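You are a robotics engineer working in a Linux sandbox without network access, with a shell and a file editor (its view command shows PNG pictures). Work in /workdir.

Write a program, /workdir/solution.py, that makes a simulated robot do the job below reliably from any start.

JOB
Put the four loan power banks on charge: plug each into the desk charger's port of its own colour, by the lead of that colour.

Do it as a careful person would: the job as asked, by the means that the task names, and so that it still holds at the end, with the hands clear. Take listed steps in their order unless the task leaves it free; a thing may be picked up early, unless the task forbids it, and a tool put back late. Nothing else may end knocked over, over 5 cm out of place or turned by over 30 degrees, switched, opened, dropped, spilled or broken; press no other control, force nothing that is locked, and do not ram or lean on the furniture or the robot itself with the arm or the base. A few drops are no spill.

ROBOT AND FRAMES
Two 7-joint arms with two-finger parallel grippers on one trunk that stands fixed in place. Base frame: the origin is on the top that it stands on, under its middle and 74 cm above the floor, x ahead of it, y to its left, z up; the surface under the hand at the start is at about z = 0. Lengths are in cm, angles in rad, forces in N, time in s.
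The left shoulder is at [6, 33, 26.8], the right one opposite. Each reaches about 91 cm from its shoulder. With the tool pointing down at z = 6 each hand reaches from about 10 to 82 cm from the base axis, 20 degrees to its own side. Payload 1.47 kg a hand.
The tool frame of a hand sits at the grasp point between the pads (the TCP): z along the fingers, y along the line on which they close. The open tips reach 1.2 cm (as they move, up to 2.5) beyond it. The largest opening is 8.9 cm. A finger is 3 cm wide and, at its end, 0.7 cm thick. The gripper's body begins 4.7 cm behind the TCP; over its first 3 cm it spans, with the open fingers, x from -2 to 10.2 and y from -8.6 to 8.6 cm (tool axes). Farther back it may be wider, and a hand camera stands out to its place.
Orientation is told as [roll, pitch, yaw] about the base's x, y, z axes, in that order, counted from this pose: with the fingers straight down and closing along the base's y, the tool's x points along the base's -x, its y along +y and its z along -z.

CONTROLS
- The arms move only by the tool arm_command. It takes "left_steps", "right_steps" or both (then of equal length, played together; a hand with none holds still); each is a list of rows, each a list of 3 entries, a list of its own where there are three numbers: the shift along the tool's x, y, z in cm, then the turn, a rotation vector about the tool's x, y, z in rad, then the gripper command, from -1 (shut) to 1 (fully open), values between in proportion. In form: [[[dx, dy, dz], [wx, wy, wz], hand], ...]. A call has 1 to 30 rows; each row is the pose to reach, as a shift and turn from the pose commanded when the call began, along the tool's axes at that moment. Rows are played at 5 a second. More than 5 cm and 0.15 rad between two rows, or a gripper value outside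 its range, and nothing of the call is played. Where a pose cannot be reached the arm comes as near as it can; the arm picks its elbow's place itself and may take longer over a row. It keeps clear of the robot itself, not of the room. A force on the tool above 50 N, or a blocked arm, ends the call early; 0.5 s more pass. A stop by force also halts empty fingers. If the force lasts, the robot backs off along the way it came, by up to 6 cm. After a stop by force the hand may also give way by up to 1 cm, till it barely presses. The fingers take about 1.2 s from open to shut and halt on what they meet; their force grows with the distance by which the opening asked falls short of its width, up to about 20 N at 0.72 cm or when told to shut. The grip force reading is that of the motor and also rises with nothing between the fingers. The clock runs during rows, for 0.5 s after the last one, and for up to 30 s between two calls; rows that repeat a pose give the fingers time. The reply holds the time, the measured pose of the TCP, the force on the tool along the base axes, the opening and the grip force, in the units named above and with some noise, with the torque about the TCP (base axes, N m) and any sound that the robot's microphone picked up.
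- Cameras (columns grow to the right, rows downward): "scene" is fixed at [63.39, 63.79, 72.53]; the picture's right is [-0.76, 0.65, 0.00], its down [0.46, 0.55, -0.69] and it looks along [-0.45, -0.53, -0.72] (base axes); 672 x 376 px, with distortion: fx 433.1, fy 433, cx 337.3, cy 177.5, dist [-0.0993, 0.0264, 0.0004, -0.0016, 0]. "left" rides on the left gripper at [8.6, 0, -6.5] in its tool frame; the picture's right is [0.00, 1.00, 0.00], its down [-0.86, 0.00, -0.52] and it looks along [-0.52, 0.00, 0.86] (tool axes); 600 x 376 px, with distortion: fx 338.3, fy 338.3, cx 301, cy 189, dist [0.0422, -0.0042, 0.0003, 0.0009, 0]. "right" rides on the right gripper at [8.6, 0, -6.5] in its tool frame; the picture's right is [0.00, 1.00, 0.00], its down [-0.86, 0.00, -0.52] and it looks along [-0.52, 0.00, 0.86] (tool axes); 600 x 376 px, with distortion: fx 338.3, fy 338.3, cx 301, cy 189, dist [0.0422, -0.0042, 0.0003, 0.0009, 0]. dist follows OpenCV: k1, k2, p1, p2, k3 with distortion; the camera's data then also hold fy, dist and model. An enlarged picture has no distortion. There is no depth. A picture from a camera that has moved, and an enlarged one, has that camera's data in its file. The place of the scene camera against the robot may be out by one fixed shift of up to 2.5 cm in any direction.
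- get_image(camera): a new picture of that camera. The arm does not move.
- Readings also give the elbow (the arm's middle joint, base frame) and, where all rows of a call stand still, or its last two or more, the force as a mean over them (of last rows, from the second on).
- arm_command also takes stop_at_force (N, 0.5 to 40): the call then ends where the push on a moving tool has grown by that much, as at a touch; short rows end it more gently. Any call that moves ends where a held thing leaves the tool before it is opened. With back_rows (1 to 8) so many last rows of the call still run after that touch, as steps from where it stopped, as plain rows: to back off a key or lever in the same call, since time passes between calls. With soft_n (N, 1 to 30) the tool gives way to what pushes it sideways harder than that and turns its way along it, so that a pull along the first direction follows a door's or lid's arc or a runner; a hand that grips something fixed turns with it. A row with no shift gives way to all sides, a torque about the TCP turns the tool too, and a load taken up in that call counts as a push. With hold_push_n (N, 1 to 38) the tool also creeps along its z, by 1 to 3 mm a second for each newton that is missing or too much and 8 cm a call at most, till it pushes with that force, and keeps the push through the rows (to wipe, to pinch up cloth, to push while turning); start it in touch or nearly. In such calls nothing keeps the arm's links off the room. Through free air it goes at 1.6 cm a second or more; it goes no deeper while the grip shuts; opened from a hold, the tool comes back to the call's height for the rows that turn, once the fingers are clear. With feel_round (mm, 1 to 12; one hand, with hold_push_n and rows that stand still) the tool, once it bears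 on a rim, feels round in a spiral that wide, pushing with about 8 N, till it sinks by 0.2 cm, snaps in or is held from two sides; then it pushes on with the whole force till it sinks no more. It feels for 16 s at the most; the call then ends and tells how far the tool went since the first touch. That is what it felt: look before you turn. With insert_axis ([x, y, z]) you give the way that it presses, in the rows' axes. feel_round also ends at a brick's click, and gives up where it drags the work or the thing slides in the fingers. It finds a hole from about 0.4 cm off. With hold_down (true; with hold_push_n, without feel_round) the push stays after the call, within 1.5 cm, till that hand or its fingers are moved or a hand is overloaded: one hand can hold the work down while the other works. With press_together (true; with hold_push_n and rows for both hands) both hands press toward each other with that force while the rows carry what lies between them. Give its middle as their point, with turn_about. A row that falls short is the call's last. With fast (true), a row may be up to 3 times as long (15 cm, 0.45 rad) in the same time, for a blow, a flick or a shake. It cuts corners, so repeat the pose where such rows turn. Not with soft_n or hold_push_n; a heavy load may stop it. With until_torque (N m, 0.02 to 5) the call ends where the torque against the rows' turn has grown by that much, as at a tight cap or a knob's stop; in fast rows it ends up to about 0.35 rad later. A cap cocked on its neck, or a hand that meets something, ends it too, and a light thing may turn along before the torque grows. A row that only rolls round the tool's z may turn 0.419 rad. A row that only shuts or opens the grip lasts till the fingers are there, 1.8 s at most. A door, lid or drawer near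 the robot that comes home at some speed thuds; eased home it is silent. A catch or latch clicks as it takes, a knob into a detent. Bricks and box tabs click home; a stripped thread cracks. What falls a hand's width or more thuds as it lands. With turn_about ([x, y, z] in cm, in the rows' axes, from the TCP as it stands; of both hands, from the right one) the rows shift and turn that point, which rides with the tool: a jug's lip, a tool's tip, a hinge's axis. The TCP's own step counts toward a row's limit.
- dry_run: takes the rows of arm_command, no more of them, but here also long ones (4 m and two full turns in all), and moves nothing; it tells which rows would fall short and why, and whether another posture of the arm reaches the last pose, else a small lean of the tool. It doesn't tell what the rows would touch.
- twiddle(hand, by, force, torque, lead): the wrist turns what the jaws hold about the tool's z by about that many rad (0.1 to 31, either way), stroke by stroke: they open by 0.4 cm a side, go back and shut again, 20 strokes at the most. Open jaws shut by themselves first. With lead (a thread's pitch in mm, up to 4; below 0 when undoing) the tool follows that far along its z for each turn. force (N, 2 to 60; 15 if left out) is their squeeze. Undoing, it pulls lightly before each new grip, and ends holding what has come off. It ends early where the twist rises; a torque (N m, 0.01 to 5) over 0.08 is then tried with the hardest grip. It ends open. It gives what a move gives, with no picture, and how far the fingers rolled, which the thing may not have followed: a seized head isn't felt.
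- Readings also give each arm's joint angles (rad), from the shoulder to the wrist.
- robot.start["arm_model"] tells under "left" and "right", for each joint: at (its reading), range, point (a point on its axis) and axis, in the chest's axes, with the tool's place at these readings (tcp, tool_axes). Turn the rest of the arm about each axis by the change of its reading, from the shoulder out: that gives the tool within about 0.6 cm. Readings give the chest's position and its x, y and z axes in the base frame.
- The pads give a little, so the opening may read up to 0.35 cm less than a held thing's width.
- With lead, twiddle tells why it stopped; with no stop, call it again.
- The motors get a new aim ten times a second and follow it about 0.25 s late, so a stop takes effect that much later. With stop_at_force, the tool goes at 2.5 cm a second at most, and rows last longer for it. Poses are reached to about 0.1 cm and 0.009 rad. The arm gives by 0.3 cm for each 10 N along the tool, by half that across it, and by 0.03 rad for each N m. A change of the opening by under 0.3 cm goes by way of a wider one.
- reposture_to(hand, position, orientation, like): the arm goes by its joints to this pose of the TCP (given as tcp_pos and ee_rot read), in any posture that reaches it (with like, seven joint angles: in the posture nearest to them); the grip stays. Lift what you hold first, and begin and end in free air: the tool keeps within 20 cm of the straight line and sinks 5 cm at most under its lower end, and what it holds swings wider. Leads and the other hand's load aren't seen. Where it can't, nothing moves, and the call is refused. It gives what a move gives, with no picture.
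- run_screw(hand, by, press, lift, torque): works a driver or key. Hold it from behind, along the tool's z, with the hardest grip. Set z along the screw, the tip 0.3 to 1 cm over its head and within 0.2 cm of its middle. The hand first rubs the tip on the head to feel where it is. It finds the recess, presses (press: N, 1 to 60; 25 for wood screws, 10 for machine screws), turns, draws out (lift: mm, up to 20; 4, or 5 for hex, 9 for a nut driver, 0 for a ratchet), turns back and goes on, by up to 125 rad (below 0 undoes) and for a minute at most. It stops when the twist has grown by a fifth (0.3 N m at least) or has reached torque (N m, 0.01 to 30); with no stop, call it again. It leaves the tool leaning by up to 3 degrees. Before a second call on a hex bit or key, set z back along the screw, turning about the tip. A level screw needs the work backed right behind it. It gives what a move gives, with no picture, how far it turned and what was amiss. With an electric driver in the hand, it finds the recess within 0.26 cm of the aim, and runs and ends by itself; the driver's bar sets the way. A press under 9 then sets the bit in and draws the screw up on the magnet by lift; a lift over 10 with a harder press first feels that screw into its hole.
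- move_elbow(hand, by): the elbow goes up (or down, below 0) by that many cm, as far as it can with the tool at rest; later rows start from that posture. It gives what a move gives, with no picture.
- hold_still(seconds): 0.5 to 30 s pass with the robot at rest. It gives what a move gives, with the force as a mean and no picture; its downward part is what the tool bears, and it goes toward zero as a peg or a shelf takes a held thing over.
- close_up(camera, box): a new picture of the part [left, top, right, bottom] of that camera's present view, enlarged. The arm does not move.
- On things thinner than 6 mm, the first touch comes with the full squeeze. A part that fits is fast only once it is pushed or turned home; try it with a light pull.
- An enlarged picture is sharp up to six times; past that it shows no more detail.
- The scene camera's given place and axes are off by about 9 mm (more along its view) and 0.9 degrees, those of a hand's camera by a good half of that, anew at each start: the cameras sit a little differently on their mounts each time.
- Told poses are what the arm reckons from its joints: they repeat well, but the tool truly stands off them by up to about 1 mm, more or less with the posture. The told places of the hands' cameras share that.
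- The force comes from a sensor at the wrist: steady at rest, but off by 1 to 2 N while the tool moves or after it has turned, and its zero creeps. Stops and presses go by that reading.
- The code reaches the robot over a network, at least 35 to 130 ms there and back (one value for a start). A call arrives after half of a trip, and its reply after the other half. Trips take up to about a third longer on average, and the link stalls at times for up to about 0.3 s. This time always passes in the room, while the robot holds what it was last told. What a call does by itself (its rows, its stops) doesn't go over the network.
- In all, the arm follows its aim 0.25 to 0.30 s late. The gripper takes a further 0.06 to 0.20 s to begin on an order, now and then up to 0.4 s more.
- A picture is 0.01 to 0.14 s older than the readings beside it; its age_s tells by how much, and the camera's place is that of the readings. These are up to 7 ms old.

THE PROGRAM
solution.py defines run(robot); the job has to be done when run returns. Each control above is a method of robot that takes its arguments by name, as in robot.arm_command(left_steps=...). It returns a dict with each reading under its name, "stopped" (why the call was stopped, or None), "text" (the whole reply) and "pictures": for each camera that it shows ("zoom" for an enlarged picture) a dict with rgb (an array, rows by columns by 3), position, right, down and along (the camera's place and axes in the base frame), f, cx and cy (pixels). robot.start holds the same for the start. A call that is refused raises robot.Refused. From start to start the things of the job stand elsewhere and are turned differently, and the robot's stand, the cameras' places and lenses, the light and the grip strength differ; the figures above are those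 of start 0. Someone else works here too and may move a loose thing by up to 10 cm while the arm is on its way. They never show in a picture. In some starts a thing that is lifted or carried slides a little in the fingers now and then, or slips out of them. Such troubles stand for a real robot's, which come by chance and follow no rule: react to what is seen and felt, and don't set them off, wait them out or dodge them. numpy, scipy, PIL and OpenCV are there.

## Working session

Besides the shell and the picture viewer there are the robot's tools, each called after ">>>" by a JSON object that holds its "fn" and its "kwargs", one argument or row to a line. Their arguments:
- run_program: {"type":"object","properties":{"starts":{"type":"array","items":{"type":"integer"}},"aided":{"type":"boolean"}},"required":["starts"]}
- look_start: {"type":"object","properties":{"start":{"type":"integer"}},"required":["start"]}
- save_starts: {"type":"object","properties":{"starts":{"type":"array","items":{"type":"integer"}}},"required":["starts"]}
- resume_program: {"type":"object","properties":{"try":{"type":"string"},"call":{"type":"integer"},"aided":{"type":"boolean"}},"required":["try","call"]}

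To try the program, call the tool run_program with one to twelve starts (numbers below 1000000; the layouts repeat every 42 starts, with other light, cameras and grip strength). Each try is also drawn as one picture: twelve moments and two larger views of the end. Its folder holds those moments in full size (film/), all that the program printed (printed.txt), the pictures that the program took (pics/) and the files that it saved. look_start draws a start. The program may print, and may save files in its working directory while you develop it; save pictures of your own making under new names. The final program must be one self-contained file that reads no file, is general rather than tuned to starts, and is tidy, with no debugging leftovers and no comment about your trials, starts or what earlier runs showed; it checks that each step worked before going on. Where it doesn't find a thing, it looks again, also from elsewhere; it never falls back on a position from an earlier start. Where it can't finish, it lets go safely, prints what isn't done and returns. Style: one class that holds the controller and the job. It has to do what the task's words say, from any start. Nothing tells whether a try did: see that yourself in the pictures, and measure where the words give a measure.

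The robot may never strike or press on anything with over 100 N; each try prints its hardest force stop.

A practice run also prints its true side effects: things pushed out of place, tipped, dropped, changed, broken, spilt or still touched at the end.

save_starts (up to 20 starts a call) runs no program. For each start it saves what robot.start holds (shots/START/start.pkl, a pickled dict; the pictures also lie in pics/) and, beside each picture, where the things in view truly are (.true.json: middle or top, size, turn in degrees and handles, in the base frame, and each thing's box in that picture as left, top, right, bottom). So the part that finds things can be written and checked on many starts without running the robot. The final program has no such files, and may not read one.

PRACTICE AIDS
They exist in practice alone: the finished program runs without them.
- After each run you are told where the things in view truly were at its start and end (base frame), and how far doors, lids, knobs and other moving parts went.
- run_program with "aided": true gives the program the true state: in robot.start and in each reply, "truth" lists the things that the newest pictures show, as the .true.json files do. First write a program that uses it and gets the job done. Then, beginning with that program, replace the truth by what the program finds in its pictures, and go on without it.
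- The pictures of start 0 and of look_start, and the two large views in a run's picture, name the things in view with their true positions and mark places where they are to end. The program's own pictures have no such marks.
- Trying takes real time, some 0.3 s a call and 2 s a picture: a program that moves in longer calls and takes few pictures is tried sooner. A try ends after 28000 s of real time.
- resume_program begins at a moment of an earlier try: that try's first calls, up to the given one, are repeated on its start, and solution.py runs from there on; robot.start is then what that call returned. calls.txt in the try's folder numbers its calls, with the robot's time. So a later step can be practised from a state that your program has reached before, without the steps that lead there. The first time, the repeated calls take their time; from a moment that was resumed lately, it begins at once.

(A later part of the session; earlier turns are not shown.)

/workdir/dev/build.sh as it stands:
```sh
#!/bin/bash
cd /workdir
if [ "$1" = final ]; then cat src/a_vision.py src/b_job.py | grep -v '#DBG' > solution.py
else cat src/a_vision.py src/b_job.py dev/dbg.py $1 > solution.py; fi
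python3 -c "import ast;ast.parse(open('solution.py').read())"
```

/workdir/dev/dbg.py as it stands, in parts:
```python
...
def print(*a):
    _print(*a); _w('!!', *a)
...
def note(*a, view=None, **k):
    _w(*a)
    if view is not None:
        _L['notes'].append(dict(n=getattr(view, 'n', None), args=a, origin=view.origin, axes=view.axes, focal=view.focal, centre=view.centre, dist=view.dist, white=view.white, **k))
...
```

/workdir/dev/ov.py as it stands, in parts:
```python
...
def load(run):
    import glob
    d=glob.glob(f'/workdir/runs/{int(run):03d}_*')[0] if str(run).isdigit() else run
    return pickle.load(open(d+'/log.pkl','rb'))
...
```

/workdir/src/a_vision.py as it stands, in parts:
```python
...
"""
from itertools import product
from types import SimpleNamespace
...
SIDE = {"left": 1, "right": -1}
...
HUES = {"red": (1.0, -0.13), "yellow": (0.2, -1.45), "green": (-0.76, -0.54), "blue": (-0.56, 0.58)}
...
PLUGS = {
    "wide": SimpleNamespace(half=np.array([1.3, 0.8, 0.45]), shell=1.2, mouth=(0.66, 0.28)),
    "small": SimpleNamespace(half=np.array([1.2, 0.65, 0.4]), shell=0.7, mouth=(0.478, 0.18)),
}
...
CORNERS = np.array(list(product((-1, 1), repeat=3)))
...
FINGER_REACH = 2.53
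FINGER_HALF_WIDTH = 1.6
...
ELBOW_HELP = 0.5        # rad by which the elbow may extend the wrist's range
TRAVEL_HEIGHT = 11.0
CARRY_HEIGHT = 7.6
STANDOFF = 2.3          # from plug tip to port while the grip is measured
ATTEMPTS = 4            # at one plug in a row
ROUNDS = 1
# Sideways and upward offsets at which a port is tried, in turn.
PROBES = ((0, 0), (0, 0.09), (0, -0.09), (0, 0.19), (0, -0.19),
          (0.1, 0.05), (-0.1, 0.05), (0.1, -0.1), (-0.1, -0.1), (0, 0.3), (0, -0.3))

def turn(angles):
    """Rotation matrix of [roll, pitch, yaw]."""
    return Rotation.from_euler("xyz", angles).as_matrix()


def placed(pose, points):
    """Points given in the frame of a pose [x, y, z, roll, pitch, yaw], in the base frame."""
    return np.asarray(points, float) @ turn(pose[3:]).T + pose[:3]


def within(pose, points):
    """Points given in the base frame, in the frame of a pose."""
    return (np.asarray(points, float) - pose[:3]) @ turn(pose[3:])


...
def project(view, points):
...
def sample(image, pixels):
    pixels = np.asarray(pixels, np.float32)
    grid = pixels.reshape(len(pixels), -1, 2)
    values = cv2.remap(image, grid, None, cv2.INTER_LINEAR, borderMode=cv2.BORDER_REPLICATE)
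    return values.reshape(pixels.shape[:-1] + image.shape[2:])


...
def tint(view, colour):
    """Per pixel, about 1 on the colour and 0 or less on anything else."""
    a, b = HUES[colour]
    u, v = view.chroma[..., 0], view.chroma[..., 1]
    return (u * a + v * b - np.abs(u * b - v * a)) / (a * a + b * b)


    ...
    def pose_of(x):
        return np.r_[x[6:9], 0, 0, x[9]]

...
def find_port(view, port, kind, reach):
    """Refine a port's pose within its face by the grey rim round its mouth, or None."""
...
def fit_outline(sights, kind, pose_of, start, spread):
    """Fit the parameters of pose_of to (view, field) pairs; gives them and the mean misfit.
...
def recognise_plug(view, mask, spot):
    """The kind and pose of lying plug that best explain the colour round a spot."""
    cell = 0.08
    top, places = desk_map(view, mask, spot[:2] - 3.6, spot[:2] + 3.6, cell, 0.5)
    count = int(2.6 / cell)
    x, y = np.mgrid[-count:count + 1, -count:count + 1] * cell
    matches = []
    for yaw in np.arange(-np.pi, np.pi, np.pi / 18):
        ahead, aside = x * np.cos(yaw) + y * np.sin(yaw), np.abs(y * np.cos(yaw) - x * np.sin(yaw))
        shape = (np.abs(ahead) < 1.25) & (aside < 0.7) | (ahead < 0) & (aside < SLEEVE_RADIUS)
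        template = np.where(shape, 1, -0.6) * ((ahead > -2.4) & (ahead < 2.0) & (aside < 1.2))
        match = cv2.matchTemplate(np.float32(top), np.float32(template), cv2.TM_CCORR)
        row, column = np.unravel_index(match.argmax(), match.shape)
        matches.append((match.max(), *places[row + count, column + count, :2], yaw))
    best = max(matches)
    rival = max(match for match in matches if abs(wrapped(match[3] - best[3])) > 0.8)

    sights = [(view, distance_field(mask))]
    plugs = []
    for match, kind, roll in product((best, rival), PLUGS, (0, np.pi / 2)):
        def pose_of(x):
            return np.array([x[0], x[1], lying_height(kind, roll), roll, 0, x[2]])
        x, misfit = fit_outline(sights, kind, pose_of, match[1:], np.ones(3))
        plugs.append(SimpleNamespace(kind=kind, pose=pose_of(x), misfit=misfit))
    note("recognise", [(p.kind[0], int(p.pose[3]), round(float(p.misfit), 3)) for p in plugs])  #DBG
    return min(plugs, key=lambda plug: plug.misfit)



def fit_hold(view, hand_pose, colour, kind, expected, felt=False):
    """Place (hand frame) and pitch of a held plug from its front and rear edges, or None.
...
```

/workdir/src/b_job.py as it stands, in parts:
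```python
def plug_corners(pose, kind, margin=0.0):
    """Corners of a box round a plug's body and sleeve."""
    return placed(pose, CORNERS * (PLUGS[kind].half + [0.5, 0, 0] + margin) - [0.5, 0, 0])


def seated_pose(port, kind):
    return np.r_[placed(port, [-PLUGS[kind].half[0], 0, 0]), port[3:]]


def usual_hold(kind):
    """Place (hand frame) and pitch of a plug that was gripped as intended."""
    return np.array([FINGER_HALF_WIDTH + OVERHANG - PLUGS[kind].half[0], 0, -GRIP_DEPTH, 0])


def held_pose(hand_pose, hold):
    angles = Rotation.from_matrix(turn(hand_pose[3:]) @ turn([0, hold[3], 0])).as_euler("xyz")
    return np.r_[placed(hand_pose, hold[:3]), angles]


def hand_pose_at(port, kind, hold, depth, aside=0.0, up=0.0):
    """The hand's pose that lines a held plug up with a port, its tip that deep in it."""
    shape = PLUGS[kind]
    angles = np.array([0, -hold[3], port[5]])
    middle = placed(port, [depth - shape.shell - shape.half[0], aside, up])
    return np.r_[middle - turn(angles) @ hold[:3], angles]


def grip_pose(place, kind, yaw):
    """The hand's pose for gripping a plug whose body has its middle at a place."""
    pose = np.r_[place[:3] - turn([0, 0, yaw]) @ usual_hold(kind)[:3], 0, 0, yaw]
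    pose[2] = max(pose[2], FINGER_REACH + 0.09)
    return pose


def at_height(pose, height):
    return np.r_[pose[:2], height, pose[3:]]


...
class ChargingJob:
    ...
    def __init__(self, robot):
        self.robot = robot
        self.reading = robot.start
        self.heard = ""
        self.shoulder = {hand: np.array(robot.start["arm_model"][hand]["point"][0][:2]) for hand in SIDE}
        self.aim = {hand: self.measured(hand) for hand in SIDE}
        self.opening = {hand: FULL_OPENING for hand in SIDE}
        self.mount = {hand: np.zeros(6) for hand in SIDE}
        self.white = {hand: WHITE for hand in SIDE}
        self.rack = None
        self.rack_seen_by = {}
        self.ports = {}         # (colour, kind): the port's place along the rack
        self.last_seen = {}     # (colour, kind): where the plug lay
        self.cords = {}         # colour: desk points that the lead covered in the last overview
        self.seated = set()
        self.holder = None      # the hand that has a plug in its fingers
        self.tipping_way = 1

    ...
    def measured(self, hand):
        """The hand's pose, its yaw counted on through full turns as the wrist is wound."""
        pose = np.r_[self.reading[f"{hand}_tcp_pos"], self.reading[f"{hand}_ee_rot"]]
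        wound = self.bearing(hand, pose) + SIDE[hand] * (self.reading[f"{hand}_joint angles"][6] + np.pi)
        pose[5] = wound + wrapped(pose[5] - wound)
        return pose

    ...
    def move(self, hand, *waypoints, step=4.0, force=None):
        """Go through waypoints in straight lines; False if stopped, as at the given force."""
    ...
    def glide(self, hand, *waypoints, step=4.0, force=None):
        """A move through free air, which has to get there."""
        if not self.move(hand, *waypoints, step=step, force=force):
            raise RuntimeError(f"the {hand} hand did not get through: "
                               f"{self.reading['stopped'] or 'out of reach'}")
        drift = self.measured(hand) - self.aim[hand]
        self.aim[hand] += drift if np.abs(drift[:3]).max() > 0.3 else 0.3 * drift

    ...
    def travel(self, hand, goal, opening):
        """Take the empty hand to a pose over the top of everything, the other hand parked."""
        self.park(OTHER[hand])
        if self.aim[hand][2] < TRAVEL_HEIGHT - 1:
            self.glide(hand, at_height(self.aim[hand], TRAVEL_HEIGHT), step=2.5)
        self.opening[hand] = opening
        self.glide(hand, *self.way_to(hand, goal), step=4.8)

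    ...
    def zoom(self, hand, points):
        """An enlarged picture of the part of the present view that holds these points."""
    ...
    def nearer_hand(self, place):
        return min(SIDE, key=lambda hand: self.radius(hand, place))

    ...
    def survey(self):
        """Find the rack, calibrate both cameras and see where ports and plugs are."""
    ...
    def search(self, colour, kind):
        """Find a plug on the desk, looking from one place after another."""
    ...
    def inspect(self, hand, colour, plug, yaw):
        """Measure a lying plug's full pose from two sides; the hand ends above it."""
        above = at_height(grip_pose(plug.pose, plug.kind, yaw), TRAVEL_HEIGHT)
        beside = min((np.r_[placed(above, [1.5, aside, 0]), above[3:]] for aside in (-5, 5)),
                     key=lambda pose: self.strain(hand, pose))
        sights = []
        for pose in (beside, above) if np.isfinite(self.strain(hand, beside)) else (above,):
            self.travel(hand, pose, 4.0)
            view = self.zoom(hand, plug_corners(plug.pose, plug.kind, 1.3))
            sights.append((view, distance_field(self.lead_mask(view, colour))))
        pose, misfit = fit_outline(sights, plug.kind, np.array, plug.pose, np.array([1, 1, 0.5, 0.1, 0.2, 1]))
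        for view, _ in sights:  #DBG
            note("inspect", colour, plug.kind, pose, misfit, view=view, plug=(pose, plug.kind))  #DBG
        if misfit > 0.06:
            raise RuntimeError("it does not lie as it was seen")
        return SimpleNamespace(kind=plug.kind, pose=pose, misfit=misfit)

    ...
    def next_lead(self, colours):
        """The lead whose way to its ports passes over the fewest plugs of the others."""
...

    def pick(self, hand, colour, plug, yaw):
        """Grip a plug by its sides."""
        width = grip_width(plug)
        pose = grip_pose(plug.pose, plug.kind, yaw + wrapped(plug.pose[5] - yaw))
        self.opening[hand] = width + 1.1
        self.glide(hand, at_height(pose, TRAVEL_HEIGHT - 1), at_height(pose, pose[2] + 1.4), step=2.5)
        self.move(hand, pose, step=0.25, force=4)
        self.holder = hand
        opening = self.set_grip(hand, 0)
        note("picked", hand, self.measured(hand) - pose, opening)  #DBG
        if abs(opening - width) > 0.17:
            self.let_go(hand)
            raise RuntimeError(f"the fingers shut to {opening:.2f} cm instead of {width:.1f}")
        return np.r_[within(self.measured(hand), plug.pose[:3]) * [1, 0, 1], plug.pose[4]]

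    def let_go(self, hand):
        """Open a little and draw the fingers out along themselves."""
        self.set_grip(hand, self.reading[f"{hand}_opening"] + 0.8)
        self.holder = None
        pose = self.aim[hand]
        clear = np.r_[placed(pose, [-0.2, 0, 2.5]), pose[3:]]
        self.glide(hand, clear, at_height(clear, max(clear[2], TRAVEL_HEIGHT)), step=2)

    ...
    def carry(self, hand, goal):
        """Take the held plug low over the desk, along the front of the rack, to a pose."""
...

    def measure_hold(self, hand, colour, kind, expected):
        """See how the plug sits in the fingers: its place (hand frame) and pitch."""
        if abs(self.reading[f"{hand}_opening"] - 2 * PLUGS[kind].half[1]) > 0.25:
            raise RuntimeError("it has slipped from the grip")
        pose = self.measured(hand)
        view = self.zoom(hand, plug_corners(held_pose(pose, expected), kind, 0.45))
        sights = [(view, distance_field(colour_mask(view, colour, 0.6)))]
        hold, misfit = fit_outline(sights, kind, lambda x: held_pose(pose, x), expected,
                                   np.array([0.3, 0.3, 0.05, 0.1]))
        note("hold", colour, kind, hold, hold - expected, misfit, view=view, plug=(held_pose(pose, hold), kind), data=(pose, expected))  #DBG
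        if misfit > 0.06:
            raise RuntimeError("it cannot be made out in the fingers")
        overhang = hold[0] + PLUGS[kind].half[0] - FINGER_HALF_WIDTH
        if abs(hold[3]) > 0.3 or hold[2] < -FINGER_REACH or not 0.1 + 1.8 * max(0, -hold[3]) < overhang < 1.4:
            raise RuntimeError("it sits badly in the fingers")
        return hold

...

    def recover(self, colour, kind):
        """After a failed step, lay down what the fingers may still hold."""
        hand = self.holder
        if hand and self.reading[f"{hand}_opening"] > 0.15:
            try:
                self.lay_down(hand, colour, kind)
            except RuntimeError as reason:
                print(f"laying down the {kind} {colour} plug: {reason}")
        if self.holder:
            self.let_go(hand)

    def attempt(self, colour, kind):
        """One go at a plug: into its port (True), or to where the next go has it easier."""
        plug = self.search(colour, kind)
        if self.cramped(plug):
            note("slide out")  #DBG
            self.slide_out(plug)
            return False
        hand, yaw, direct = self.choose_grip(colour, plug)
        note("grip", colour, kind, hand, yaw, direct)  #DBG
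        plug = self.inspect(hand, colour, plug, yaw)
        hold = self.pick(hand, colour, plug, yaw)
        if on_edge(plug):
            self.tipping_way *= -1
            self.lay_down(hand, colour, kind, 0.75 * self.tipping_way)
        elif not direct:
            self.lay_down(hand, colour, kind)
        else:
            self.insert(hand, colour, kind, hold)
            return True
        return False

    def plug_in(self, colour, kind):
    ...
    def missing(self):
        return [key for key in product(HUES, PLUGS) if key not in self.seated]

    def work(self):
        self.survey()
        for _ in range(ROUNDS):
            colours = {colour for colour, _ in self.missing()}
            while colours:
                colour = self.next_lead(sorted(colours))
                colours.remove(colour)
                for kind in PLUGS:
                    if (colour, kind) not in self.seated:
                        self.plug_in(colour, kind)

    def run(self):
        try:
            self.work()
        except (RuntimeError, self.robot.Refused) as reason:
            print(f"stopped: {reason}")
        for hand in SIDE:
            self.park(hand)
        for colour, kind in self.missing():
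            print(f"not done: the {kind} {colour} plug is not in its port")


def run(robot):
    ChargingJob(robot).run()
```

View /workdir/v/t.png

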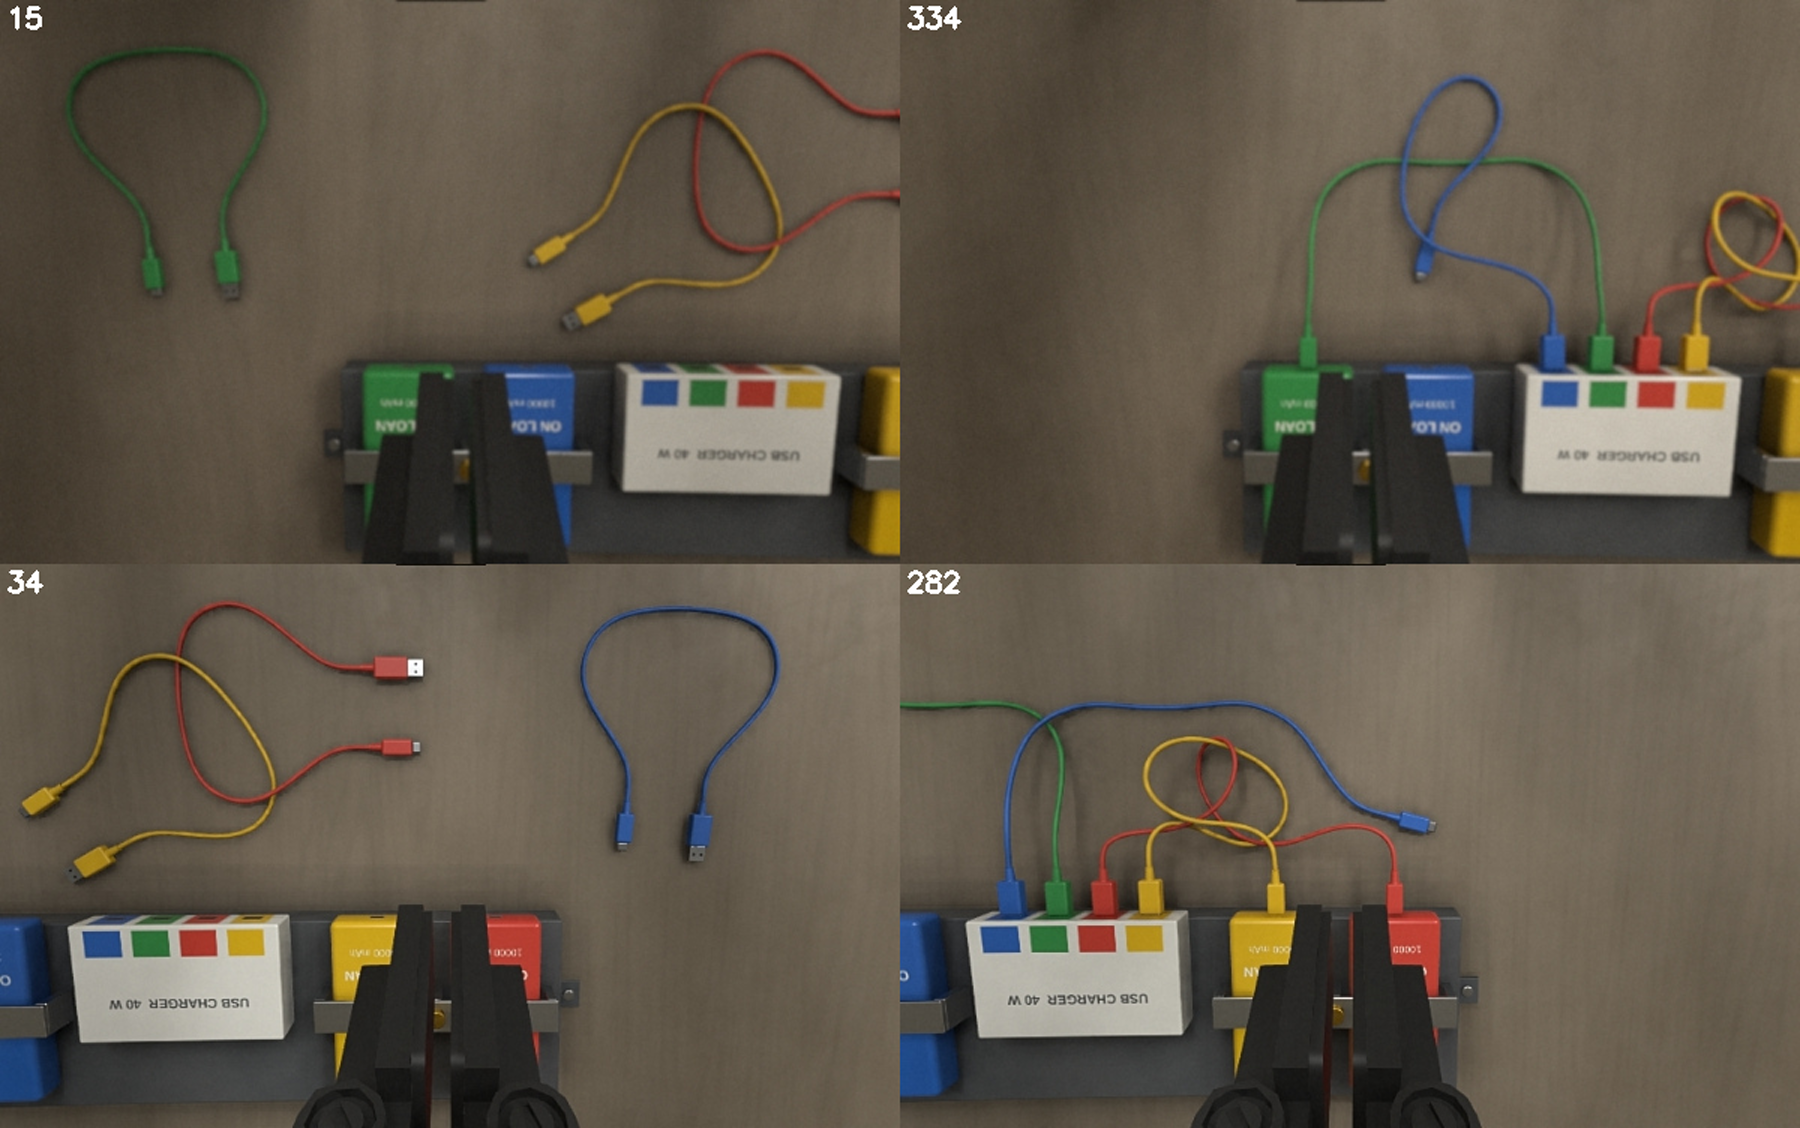

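```bash
cd /workdir && python3 - <<'E'
s=open('src/a_vision.py').read()
s=s.replace('''PROBES = ((0, 0), (0, 0.09), (0, -0.09), (0, 0.19), (0, -0.19),
          (0.1, 0.05), (-0.1, 0.05), (0.1, -0.1), (-0.1, -0.1), (0, 0.3), (0, -0.3))''',
'''PROBES = ((0, 0.07), (0, 0.07), (0, 0.3), (0, -0.15), (0.13, 0.1), (-0.13, 0.1))''')
s=s.replace("plugs.append(SimpleNamespace(kind=kind, pose=pose_of(x), misfit=misfit))","plugs.append(SimpleNamespace(kind=kind, pose=pose_of(x), misfit=misfit, eye=view.origin))")
s+='''

def bare_shell(view, port, colour, kind):
    """How much of a plug's shell shows in front of its port; infinite if the port is empty."""
    half = PLUGS[kind].half
    out = np.arange(0.15, 2 * half[0] - 0.15, 0.05)
    pixels = project(view, placed(port, [[(-x, y, half[2]) for y in (-0.15, 0, 0.15)] for x in out]))
    shows = {name: np.median(sample(tint(view, name), pixels), axis=1) > 0.25 for name in HUES}
    covered = np.any(list(shows.values()), axis=0)
    if not shows[colour].any() or covered[out > PLUGS[kind].shell].mean() < 0.7:
        return np.inf
    return np.max(out[~covered & (out < PLUGS[kind].shell)], initial=0)
'''
open('src/a_vision.py','w').write(s)

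s=open('src/b_job.py').read()
old=s[s.index("    def measure_hold("):s.index("    def recover(")]
new='''    def measure_hold(self, hand, colour, kind, expected, felt):
        """See how the plug sits in the fingers: its place (hand frame) and pitch."""
        if abs(self.reading[f"{hand}_opening"] - 2 * PLUGS[kind].half[1]) > 0.25:
            raise RuntimeError("it has slipped from the grip")
        pose = self.measured(hand)
        view = self.zoom(hand, plug_corners(held_pose(pose, expected), kind, 0.6))
        hold = fit_hold(view, pose, colour, kind, expected, felt)
        note("hold", colour, kind, hold, None if hold is None else hold - expected, view=view, plug=(held_pose(pose, expected if hold is None else hold), kind), data=(pose, expected, felt))  #DBG
        if hold is None:
            raise RuntimeError("it cannot be made out in the fingers")
        overhang = hold[0] + PLUGS[kind].half[0] - FINGER_HALF_WIDTH
        if abs(hold[3]) > 0.35 or hold[2] < -FINGER_REACH - 0.2 or not 0.1 + 1.8 * max(0, -hold[3]) < overhang < 1.6:
            raise RuntimeError("it sits badly in the fingers")
        return hold

    def depth_in(self, hand, port, kind, hold):
        shape = PLUGS[kind]
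        tip = placed(held_pose(self.measured(hand), hold), [shape.half[0] + shape.shell, 0, 0])
        return within(port, tip)[0]

    def insert(self, hand, colour, kind, hold):
        """Line the held plug up with its port, push it home and let go."""
        port, felt = self.port(colour, kind, hand), False
        self.carry(hand, hand_pose_at(port, kind, hold, -STANDOFF))
        for probe in PROBES:
            hold = self.measure_hold(hand, colour, kind, hold, felt)
            self.glide(hand, hand_pose_at(port, kind, hold, -0.95), step=1)
            view = self.zoom(hand, placed(port, CORNERS * [0, 1.2, 0.8]))
            seen = find_port(view, port, kind, 0.3)
            note("port", colour, kind, None if seen is None else seen - port, view=view, port=(port if seen is None else seen, kind))  #DBG
            port = port if seen is None else seen
            ready = hand_pose_at(port, kind, hold, -0.35, *probe)
            self.glide(hand, ready, step=1)
            if self.press_home(hand, port, kind, hold):
                note("seated", colour, kind, hand, probe, within(seated_pose(port, kind), held_pose(self.measured(hand), hold)[:3]))  #DBG
                self.let_go(hand)
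                return
            # Where the tip met the face tells how far the plug really juts out.
            depth = self.depth_in(hand, port, kind, hold)
            felt = abs(depth) < 0.7
            self.glide(hand, ready, step=0.4)
            self.glide(hand, hand_pose_at(port, kind, hold, -STANDOFF), step=1)
            if felt:
                hold = hold - np.r_[turn([0, hold[3], 0]) @ [depth, 0, 0], 0]
        raise RuntimeError("it does not go into its port")

    def press_home(self, hand, port, kind, hold):
        """Push the held plug toward its port; True if it snapped in."""
        inward = np.r_[turn(port[3:])[:, 0], 0, 0, 0]
        self.heard = ""
        for force in (18, 26):
            left = max(0, PLUGS[kind].shell - self.depth_in(hand, port, kind, hold))
            self.move(hand, self.aim[hand] + (left + ARM_GIVE * force) * inward, step=0.15, force=force)
            note("press", force, self.depth_in(hand, port, kind, hold), self.heard, self.reading[f"{hand}_force"])  #DBG
            if "snap" in self.heard or self.depth_in(hand, port, kind, hold) < 0.25:
                break
        return "snap" in self.heard

    def reseat(self, colour, kind, gap):
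        """Grip a plug that has worked loose in its port and push it home again."""
        hand = self.nearer_hand(self.port(colour, kind))
        port, hold = self.port(colour, kind, hand), usual_hold(kind)
        plug = SimpleNamespace(kind=kind, pose=seated_pose(port, kind, gap))
        self.travel(hand, at_height(grip_pose(plug.pose, kind, port[5]), TRAVEL_HEIGHT), 3.0)
        self.pick(hand, plug, port[5])
        if self.press_home(hand, port, kind, hold):
            self.let_go(hand)
        else:
            self.glide(hand, hand_pose_at(port, kind, hold, -STANDOFF), step=0.3)
            self.insert(hand, colour, kind, hold)

'''
s=s.replace(old,new)
s=s.replace('''def seated_pose(port, kind):
    return np.r_[placed(port, [-PLUGS[kind].half[0], 0, 0]), port[3:]]''','''def seated_pose(port, kind, gap=0.0):
    return np.r_[placed(port, [-PLUGS[kind].half[0] - gap, 0, 0]), port[3:]]''')
s=s.replace("def pick(self, hand, colour, plug, yaw)","def pick(self, hand, plug, yaw)").replace("self.pick(hand, colour, plug, yaw)","self.pick(hand, plug, yaw)")
s=s.replace('''        pose, misfit = fit_outline(sights, plug.kind, np.array, plug.pose, np.array([1, 1, 0.5, 0.1, 0.2, 1]))
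''','''        # Its cord may hold the plug above the desk, anywhere on the line of the first sighting.
        upward = np.r_[(plug.eye - plug.pose[:3]) / plug.eye[2], 0, 0, 0]
        pose, misfit = min((fit_outline(sights, plug.kind, np.array, plug.pose + rise * upward,
                                        np.array([1, 1, 0.5, 0.03 + 0.1 * rise, 0.06 + 0.2 * rise, 1]))
                            for rise in (0, 0.8, 1.8, 3.0)), key=lambda fit: fit[1])
''')
s=s.replace('''        plug = self.search(colour, kind)
        if self.cramped''','''        if (colour, kind) in self.loose:
            self.reseat(colour, kind, self.loose.pop((colour, kind)))
            return True
        plug = self.search(colour, kind)
        if self.cramped''')
s=s.replace('''        self.seated = set()
''','''        self.seated = set()
        self.loose = {}         # (colour, kind): how far the plug stands out of its port
''')
old=s[s.index("    def work(self):"):s.index("def run(robot)")]
new='''    def check_ports(self):
        """Look whether each plug that was pushed in still sits flush in its port."""
        for hand in SIDE:
            self.travel(hand, np.r_[placed(self.rack, [0, 13 * SIDE[hand], 29]), 0, 0.4, self.rack[5]], 0.4)
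            for key in [key for key in self.seated if self.ports[key] * SIDE[hand] > 0]:
                port = self.port(*key, hand)
                view = self.zoom(hand, plug_corners(seated_pose(port, key[1]), key[1], 0.8))
                gap = bare_shell(view, port, *key)
                note("check", *key, gap, view=view, plug=(seated_pose(port, key[1]), key[1]))  #DBG
                if gap > 0.17:
                    print(f"{key[1]} {key[0]} plug: it has come loose")
                    self.seated.remove(key)
                    if np.isfinite(gap):
                        self.loose[key] = gap

    def work(self):
        self.survey()
        for _ in range(ROUNDS):
            colours = {colour for colour, _ in self.missing()}
            while colours:
                colour = self.next_lead(sorted(colours))
                colours.remove(colour)
                for kind in PLUGS:
                    if (colour, kind) not in self.seated:
                        self.plug_in(colour, kind)
            self.check_ports()
            if not self.missing():
                return

    def run(self):
        for step in (self.work, partial(self.park, "left"), partial(self.park, "right")):
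            try:
                step()
            except (RuntimeError, self.robot.Refused) as reason:
                print(f"stopped: {reason}")
        for colour, kind in self.missing():
            print(f"not done: the {kind} {colour} plug is not in its port")
        if not self.missing():
            print("all four power banks are on charge")


'''
s=s.replace(old,new)
s=s.replace('''            except RuntimeError as reason:
                print(f"{kind} {colour} plug: {reason}")''','''            except (RuntimeError, self.robot.Refused) as reason:
                print(f"{kind} {colour} plug: {reason}")''')
open('src/b_job.py','w').write(s)
s=open('src/a_vision.py').read()
s=s.replace("from itertools import product","from functools import partial\nfrom itertools import product")
s=s.replace("TRAVEL_HEIGHT = 11.0","ARM_GIVE = 0.07         # cm of extra travel for each newton that a push is to reach\nTRAVEL_HEIGHT = 11.0")
s=s.replace("ATTEMPTS = 4 ","ATTEMPTS = 5 ")
open('src/a_vision.py','w').write(s)
E
dev/build.sh
```

```text
(no output)
```

>>> {"fn": "run_program", "kwargs": {
  "starts": [1,3,7,11],
  "aided": true
}}

```text
start 1: the program ran to its end; ended at 299 s after 229 calls; force stops 0; side effects: none; picture: runs/014_start1/film.png
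truly, at the start (base frame, cm): blue charging lead middle [21.1, 30.4, 0.2]; wide blue plug middle [32.8, 32.9, 0.5], turned -92.0 degrees; small blue plug middle [32.4, 26.9, 0.4], turned -92.0 degrees; red charging lead middle [36.1, -3.2, 0.2]; wide red plug middle [32.6, 7.7, 0.5], turned 15.0 degrees; small red plug middle [38.5, 9.0, 0.4], turned 15.0 degrees; yellow charging lead middle [36.5, -18.7, 0.2]; wide yellow plug middle [39.1, -31.3, 0.5], turned 159.0 degrees; small yellow plug middle [33.5, -29.0, 0.4], turned 159.0 degrees; green charging lead middle [20.6, -52.3, 0.2]; wide green plug middle [28.1, -42.9, 0.5], turned -53.0 degrees; small green plug middle [31.5, -47.8, 0.4], turned -53.0 degrees
truly, at the end (base frame, cm): blue charging lead middle [35.0, -25.0, 2.6]; wide blue plug middle [41.8, -15.2, 4.2], turned -90.0 degrees; small blue plug middle [41.6, -24.5, 4.2], turned -90.0 degrees; red charging lead middle [34.4, 0.3, 2.1]; wide red plug middle [41.8, -8.3, 4.2], turned -90.0 degrees; small red plug middle [41.6, 13.5, 4.2], turned -90.0 degrees; yellow charging lead middle [32.2, -2.0, 2.5]; wide yellow plug middle [41.8, -4.9, 4.2], turned -90.0 degrees; small yellow plug middle [41.6, 4.5, 4.2], turned -90.0 degrees; green charging lead middle [20.6, -52.3, 0.2]; wide green plug middle [28.1, -42.9, 0.5], turned -53.0 degrees; small green plug middle [31.5, -47.8, 0.4], turned -53.0 degrees
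wide green plug: neither hand reaches it
wide green plug: neither hand reaches it
wide green plug: neither hand reaches it
wide green plug: neither hand reaches it
wide green plug: neither hand reaches it
small green plug: neither hand reaches it
small green plug: neither hand reaches it
small green plug: neither hand reaches it
small green plug: neither hand reaches it
small green plug: neither hand reaches it
not done: the wide green plug is not in its port
not done: the small green plug is not in its port
seated 6 real 398 cpu 12

start 3: the program ran to its end; ended at 477 s after 286 calls; force stops 0; side effects: none; picture: runs/014_start3/film.png
truly, at the start (base frame, cm): blue charging lead middle [39.9, 36.7, 0.2]; wide blue plug middle [49.9, 43.3, 0.5], turned -71.0 degrees; small blue plug middle [51.7, 37.5, 0.4], turned -71.0 degrees; red charging lead middle [33.4, 0.3, 0.3]; wide red plug middle [28.4, 11.1, 0.5], turned 12.0 degrees; small red plug middle [34.3, 12.1, 0.4], turned 12.0 degrees; yellow charging lead middle [32.9, -10.3, 0.3]; wide yellow plug middle [39.6, -20.5, 0.5], turned -159.0 degrees; small yellow plug middle [33.8, -21.8, 0.4], turned -164.0 degrees; green charging lead middle [36.4, -40.1, 0.2]; wide green plug middle [48.4, -39.7, 0.5], turned -103.0 degrees; small green plug middle [46.9, -45.5, 0.4], turned -103.0 degrees
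truly, at the end (base frame, cm): blue charging lead middle [33.9, 10.8, 2.1]; wide blue plug middle [41.8, -5.1, 4.2], turned -90.0 degrees; small blue plug middle [42.4, 29.0, 0.4], turned 163.0 degrees; red charging lead middle [36.0, 11.1, 2.2]; wide red plug middle [41.8, 1.7, 4.2], turned -90.0 degrees; small red plug middle [41.6, 23.5, 4.2], turned -90.0 degrees; yellow charging lead middle [32.5, 9.8, 2.1]; wide yellow plug middle [41.8, 5.1, 4.2], turned -90.0 degrees; small yellow plug middle [41.6, 14.5, 4.2], turned -90.0 degrees; green charging lead middle [30.7, -12.9, 1.6]; wide green plug middle [41.8, -1.7, 4.2], turned -90.0 degrees; small green plug middle [41.6, -23.5, 4.2], turned -90.0 degrees
small blue plug: it is nowhere in sight
small blue plug: the left hand did not get through: stopped in row 14 (left hand): the force on the tool changed by as much as was asked; the commanded pose now lies on the row's line, as far along as the tool got
small blue plug: it is nowhere in sight
small blue plug: the left hand did not get through: stopped in row 14 (left hand): the force on the tool changed by as much as was asked; the commanded pose now lies on the row's line, as far along as the tool got
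small blue plug: it is nowhere in sight
not done: the small blue plug is not in its port
seated 7 real 526 cpu 12

start 7: the program ran to its end; ended at 306 s after 267 calls; force stops 0; side effects: none; picture: runs/014_start7/film.png
truly, at the start (base frame, cm): blue charging lead middle [34.0, 35.8, 0.2]; wide blue plug middle [43.3, 43.4, 0.5], turned -65.0 degrees; small blue plug middle [45.6, 37.9, 0.4], turned -65.0 degrees; red charging lead middle [32.1, -1.5, 0.2]; wide red plug middle [25.2, 8.2, 0.5], turned 21.0 degrees; small red plug middle [30.9, 10.2, 0.4], turned 21.0 degrees; yellow charging lead middle [11.5, -3.2, 0.2]; wide yellow plug middle [20.8, -10.6, 0.5], turned -143.0 degrees; small yellow plug middle [15.9, -14.1, 0.4], turned -143.0 degrees; green charging lead middle [28.0, -50.0, 0.2]; wide green plug middle [39.8, -48.0, 0.5], turned -95.0 degrees; small green plug middle [39.1, -54.0, 0.4], turned -95.0 degrees
truly, at the end (base frame, cm): blue charging lead middle [35.0, -18.4, 3.6]; wide blue plug middle [41.8, -10.2, 4.2], turned -90.0 degrees; small blue plug middle [41.6, -19.6, 4.2], turned 90.0 degrees; red charging lead middle [34.1, 4.8, 2.4]; wide red plug middle [41.8, -3.3, 4.2], turned -90.0 degrees; small red plug middle [41.6, 18.5, 4.2], turned -90.0 degrees; yellow charging lead middle [32.6, 6.2, 2.1]; wide yellow plug middle [41.8, 0.1, 4.2], turned -90.0 degrees; small yellow plug middle [41.6, 9.5, 4.2], turned -90.0 degrees; green charging lead middle [28.0, -50.0, 0.2]; wide green plug middle [39.8, -48.0, 0.5], turned -95.0 degrees; small green plug middle [39.1, -54.0, 0.4], turned -95.0 degrees
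wide green plug: neither hand reaches it
wide green plug: neither hand reaches it
wide green plug: neither hand reaches it
wide green plug: neither hand reaches it
wide green plug: neither hand reaches it
small green plug: neither hand reaches it
small green plug: neither hand reaches it
small green plug: neither hand reaches it
small green plug: neither hand reaches it
small green plug: neither hand reaches it
not done: the wide green plug is not in its port
not done: the small green plug is not in its port
seated 6 real 418 cpu 14

start 11: the program ran to its end; ended at 463 s after 292 calls; force stops 0; side effects: none; picture: runs/014_start11/film.png
truly, at the start (base frame, cm): blue charging lead middle [37.1, 41.7, 0.2]; wide blue plug middle [46.3, 48.8, 0.5], turned -59.0 degrees; small blue plug middle [49.2, 43.6, 0.4], turned -59.0 degrees; red charging lead middle [30.7, 21.8, 0.2]; wide red plug middle [21.7, 29.6, 0.5], turned 35.0 degrees; small red plug middle [26.7, 32.9, 0.4], turned 35.0 degrees; yellow charging lead middle [34.7, 1.8, 0.2]; wide yellow plug middle [32.6, -10.3, 0.5], turned 150.0 degrees; small yellow plug middle [27.5, -7.2, 0.4], turned 150.0 degrees; green charging lead middle [20.7, -24.4, 0.2]; wide green plug middle [32.7, -23.8, 0.5], turned -102.0 degrees; small green plug middle [31.3, -29.7, 0.4], turned -102.0 degrees
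truly, at the end (base frame, cm): blue charging lead middle [35.6, 22.1, 2.3]; wide blue plug middle [41.8, 4.9, 4.2], turned -90.0 degrees; small blue plug middle [43.9, 41.6, 0.5], turned 153.0 degrees; red charging lead middle [30.8, 22.3, 1.1]; wide red plug middle [21.7, 29.6, 0.5], turned 30.0 degrees; small red plug middle [41.6, 33.5, 4.2], turned -90.0 degrees; yellow charging lead middle [32.5, 20.6, 2.0]; wide yellow plug middle [41.8, 15.1, 4.2], turned -90.0 degrees; small yellow plug middle [41.6, 24.5, 4.2], turned -90.0 degrees; green charging lead middle [30.7, -2.4, 1.6]; wide green plug middle [41.8, 8.3, 4.2], turned -90.0 degrees; small green plug middle [41.6, -13.5, 4.2], turned -90.0 degrees
wide red plug: neither hand reaches it
wide red plug: neither hand reaches it
wide red plug: neither hand reaches it
wide red plug: neither hand reaches it
wide red plug: neither hand reaches it
small blue plug: it is nowhere in sight
small blue plug: it is nowhere in sight
not done: the wide red plug is not in its port
not done: the small blue plug is not in its port
seated 6 real 522 cpu 14
```

```bash
cd /workdir; sed -i "s|d=glob.glob(f'/workdir/runs/{int(run):03d}_\*')\[0\] if str(run).isdigit() else run|a=str(run).split('.'); d=glob.glob(f'/workdir/runs/{int(a[0]):03d}_'+('start'+a[1] if len(a)>1 else '*'))[0]|" dev/ov.py
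cat > dev/nt.sh <<'E'
#!/bin/bash
# nt.sh run.start [pattern]
r=$(printf %03d ${1%%.*}); s=${1##*.}
grep -E "${2:-!!|grip |seated|slide|lay down|STOP|HEARD|unreach|check .* [0-9inf.]*[1-9f]}" /workdir/runs/${r}_start$s/notes.txt | cut -c1-${3:-150}
E
chmod +x dev/nt.sh; for s in 1 3 7 11; do echo == $s; dev/nt.sh 14.$s | uniq -f2; done
```

```text
== 1
[43 52s] grip red wide left 1.829 True
[56 75s] seated red wide left (0, 0.07) [-0.009 -0.035  0.026]
[62 82s] grip red small left 1.516 True
[75 103s] seated red small left (0, 0.07) [ 0.19  -0.027 -0.014]
[81 111s] slide out
[98 140s] grip yellow wide right -2.012 True
[111 165s] seated yellow wide right (0, 0.07) [ 0.039  0.    -0.034]
[117 171s] grip yellow small right -1.185 True
[130 194s] seated yellow small right (0, 0.07) [ 0.203  0.025 -0.03 ]
[136 200s] unreachable right -5.632
[136 200s] !! wide green plug: neither hand reaches it
[140 202s] unreachable right -5.634
[140 202s] !! wide green plug: neither hand reaches it
[144 203s] unreachable right -5.634
[144 203s] !! wide green plug: neither hand reaches it
[148 205s] unreachable right -5.635
[148 205s] !! wide green plug: neither hand reaches it
[152 207s] unreachable right -5.634
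[152 207s] !! wide green plug: neither hand reaches it
[157 208s] unreachable right -5.63
[157 208s] !! small green plug: neither hand reaches it
[162 211s] unreachable right -5.631
[162 211s] !! small green plug: neither hand reaches it
[167 213s] unreachable right -5.632
[167 213s] !! small green plug: neither hand reaches it
[172 215s] unreachable right -5.633
[172 215s] !! small green plug: neither hand reaches it
[177 217s] unreachable right -5.633
[177 217s] !! small green plug: neither hand reaches it
[182 223s] grip blue wide left -0.042 True
[196 249s] seated blue wide left (0, 0.07) [ 0.068 -0.025 -0.035]
[203 258s] grip blue small right 0.946 True
[216 281s] seated blue small right (0, 0.07) [ 0.183 -0.044 -0.088]
[229 299s] !! not done: the wide green plug is not in its port
[229 299s] !! not done: the small green plug is not in its port
== 3
[44 44s] grip red wide left 1.79 True
[57 68s] seated red wide left (0, 0.07) [ 0.063 -0.103  0.051]
[63 74s] grip red small left 1.778 True
[76 96s] seated red small left (0, 0.07) [ 0.169 -0.004 -0.021]
[82 104s] slide out
[91 119s] grip yellow wide right -1.336 True
[104 144s] seated yellow wide right (0, 0.07) [ 0.115  0.081 -0.101]
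[110 150s] grip yellow small right -1.292 True
[123 173s] seated yellow small right (0, 0.07) [0.041 0.048 0.004]
[129 179s] grip green wide right -0.226 True
[143 206s] seated green wide right (0, 0.07) [ 0.207 -0.005 -0.096]
[149 212s] grip green small right -0.999 True
[162 232s] seated green small right (0, 0.07) [ 0.033  0.035 -0.011]
[169 240s] grip blue wide left 0.333 True
[183 269s] seated blue wide left (0, 0.07) [ 0.113 -0.082  0.008]
[202 307s] !! small blue plug: it is nowhere in sight
[218 338s] slide out
[220 347s] !! small blue plug: the left hand did not get through: stopped in row 14 (left hand): the force on the tool changed by as much as was asked
[238 385s] !! small blue plug: it is nowhere in sight
[254 416s] slide out
[256 425s] !! small blue plug: the left hand did not get through: stopped in row 14 (left hand): the force on the tool changed by as much as was asked
[274 462s] !! small blue plug: it is nowhere in sight
[286 477s] !! not done: the small blue plug is not in its port
== 7
[46 42s] grip red wide left 1.931 True
[59 65s] seated red wide left (0, 0.07) [ 0.084 -0.005 -0.016]
[65 71s] grip red small left 1.864 True
[78 92s] seated red small left (0, 0.07) [ 0.149 -0.027  0.021]
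[86 104s] grip yellow wide left -0.924 True
[99 125s] seated yellow wide left (0, 0.07) [ 0.126  0.003 -0.055]
[106 133s] unreachable right -1.606
[107 133s] unreachable left -1.606
[108 133s] grip yellow small left 4.677 False
[116 148s] lay down 0.773 [ 19.525 -12.162   2.62    0.      0.      4.708] 0.0
[126 166s] grip yellow small right -1.582 True
[139 187s] seated yellow small right (0, 0.07) [-0.002  0.071  0.084]
[145 193s] unreachable right -0.089
[146 193s] unreachable right -6.372
[147 193s] unreachable right -0.089
[147 193s] !! wide green plug: neither hand reaches it
[151 194s] unreachable right -0.087
[152 194s] unreachable right -6.371
[153 194s] unreachable right -0.087
[153 194s] !! wide green plug: neither hand reaches it
[157 196s] unreachable right -0.089
[158 196s] unreachable right -6.372
[159 196s] unreachable right -0.089
[159 196s] !! wide green plug: neither hand reaches it
[163 198s] unreachable right -0.085
[164 198s] unreachable right -6.369
[165 198s] unreachable right -0.085
[165 198s] !! wide green plug: neither hand reaches it
[169 200s] unreachable right -0.088
[170 200s] unreachable right -6.371
[171 200s] unreachable right -0.088
[171 200s] !! wide green plug: neither hand reaches it
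[176 201s] unreachable right -0.089
[177 201s] unreachable right -6.372
[178 201s] unreachable right -0.089
[178 201s] !! small green plug: neither hand reaches it
[183 203s] unreachable right -0.087
[184 203s] unreachable right -6.37
[185 203s] unreachable right -0.087
[185 203s] !! small green plug: neither hand reaches it
[190 205s] unreachable right -0.09
[191 205s] unreachable right -6.373
[192 205s] unreachable right -0.09
[192 205s] !! small green plug: neither hand reaches it
[197 207s] unreachable right -0.09
[198 207s] unreachable right -6.373
[199 207s] unreachable right -0.09
[199 207s] !! small green plug: neither hand reaches it
[204 209s] unreachable right -0.09
[205 209s] unreachable right -6.374
[206 209s] unreachable right -0.09
[206 209s] !! small green plug: neither hand reaches it
[211 215s] grip blue wide left 0.444 True
[226 243s] seated blue wide left (0, 0.07) [ 0.11  -0.006 -0.062]
[231 249s] slide out
[240 264s] grip blue small left 1.125 True
[255 291s] seated blue small left (0, 0.07) [ 0.096 -0.024  0.07 ]
[267 306s] !! not done: the wide green plug is not in its port
[267 306s] !! not done: the small green plug is not in its port
== 11
[43 46s] unreachable right -4.104
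[43 46s] !! wide red plug: neither hand reaches it
[48 51s] unreachable right -4.104
[48 51s] !! wide red plug: neither hand reaches it
[53 57s] unreachable right -4.104
[53 57s] !! wide red plug: neither hand reaches it
[58 63s] unreachable right -4.105
[58 63s] !! wide red plug: neither hand reaches it
[63 69s] unreachable right -4.104
[63 69s] !! wide red plug: neither hand reaches it
[68 71s] grip red small left 2.183 True
[81 95s] seated red small left (0, 0.07) [ 0.107 -0.049 -0.01 ]
[88 104s] grip yellow wide right -2.086 True
[102 132s] seated yellow wide right (0, 0.07) [-0.061 -0.008  0.023]
[109 142s] grip yellow small left -1.238 True
[122 166s] seated yellow small left (0, 0.07) [ 0.161 -0.051 -0.047]
[129 174s] grip green wide right -0.208 True
[150 209s] seated green wide right (0, 0.07) [ 0.015 -0.001 -0.018]
[156 215s] grip green small right -1.525 True
[169 237s] seated green small right (0, 0.07) [ 0.063 -0.039  0.03 ]
[176 246s] grip blue wide left 0.545 True
[190 272s] seated blue wide left (0, 0.07) [ 0.025 -0.072 -0.028]
[211 308s] !! small blue plug: it is nowhere in sight
[248 372s] slide out
[292 463s] !! not done: the wide red plug is not in its port
[292 463s] !! not done: the small blue plug is not in its port
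```

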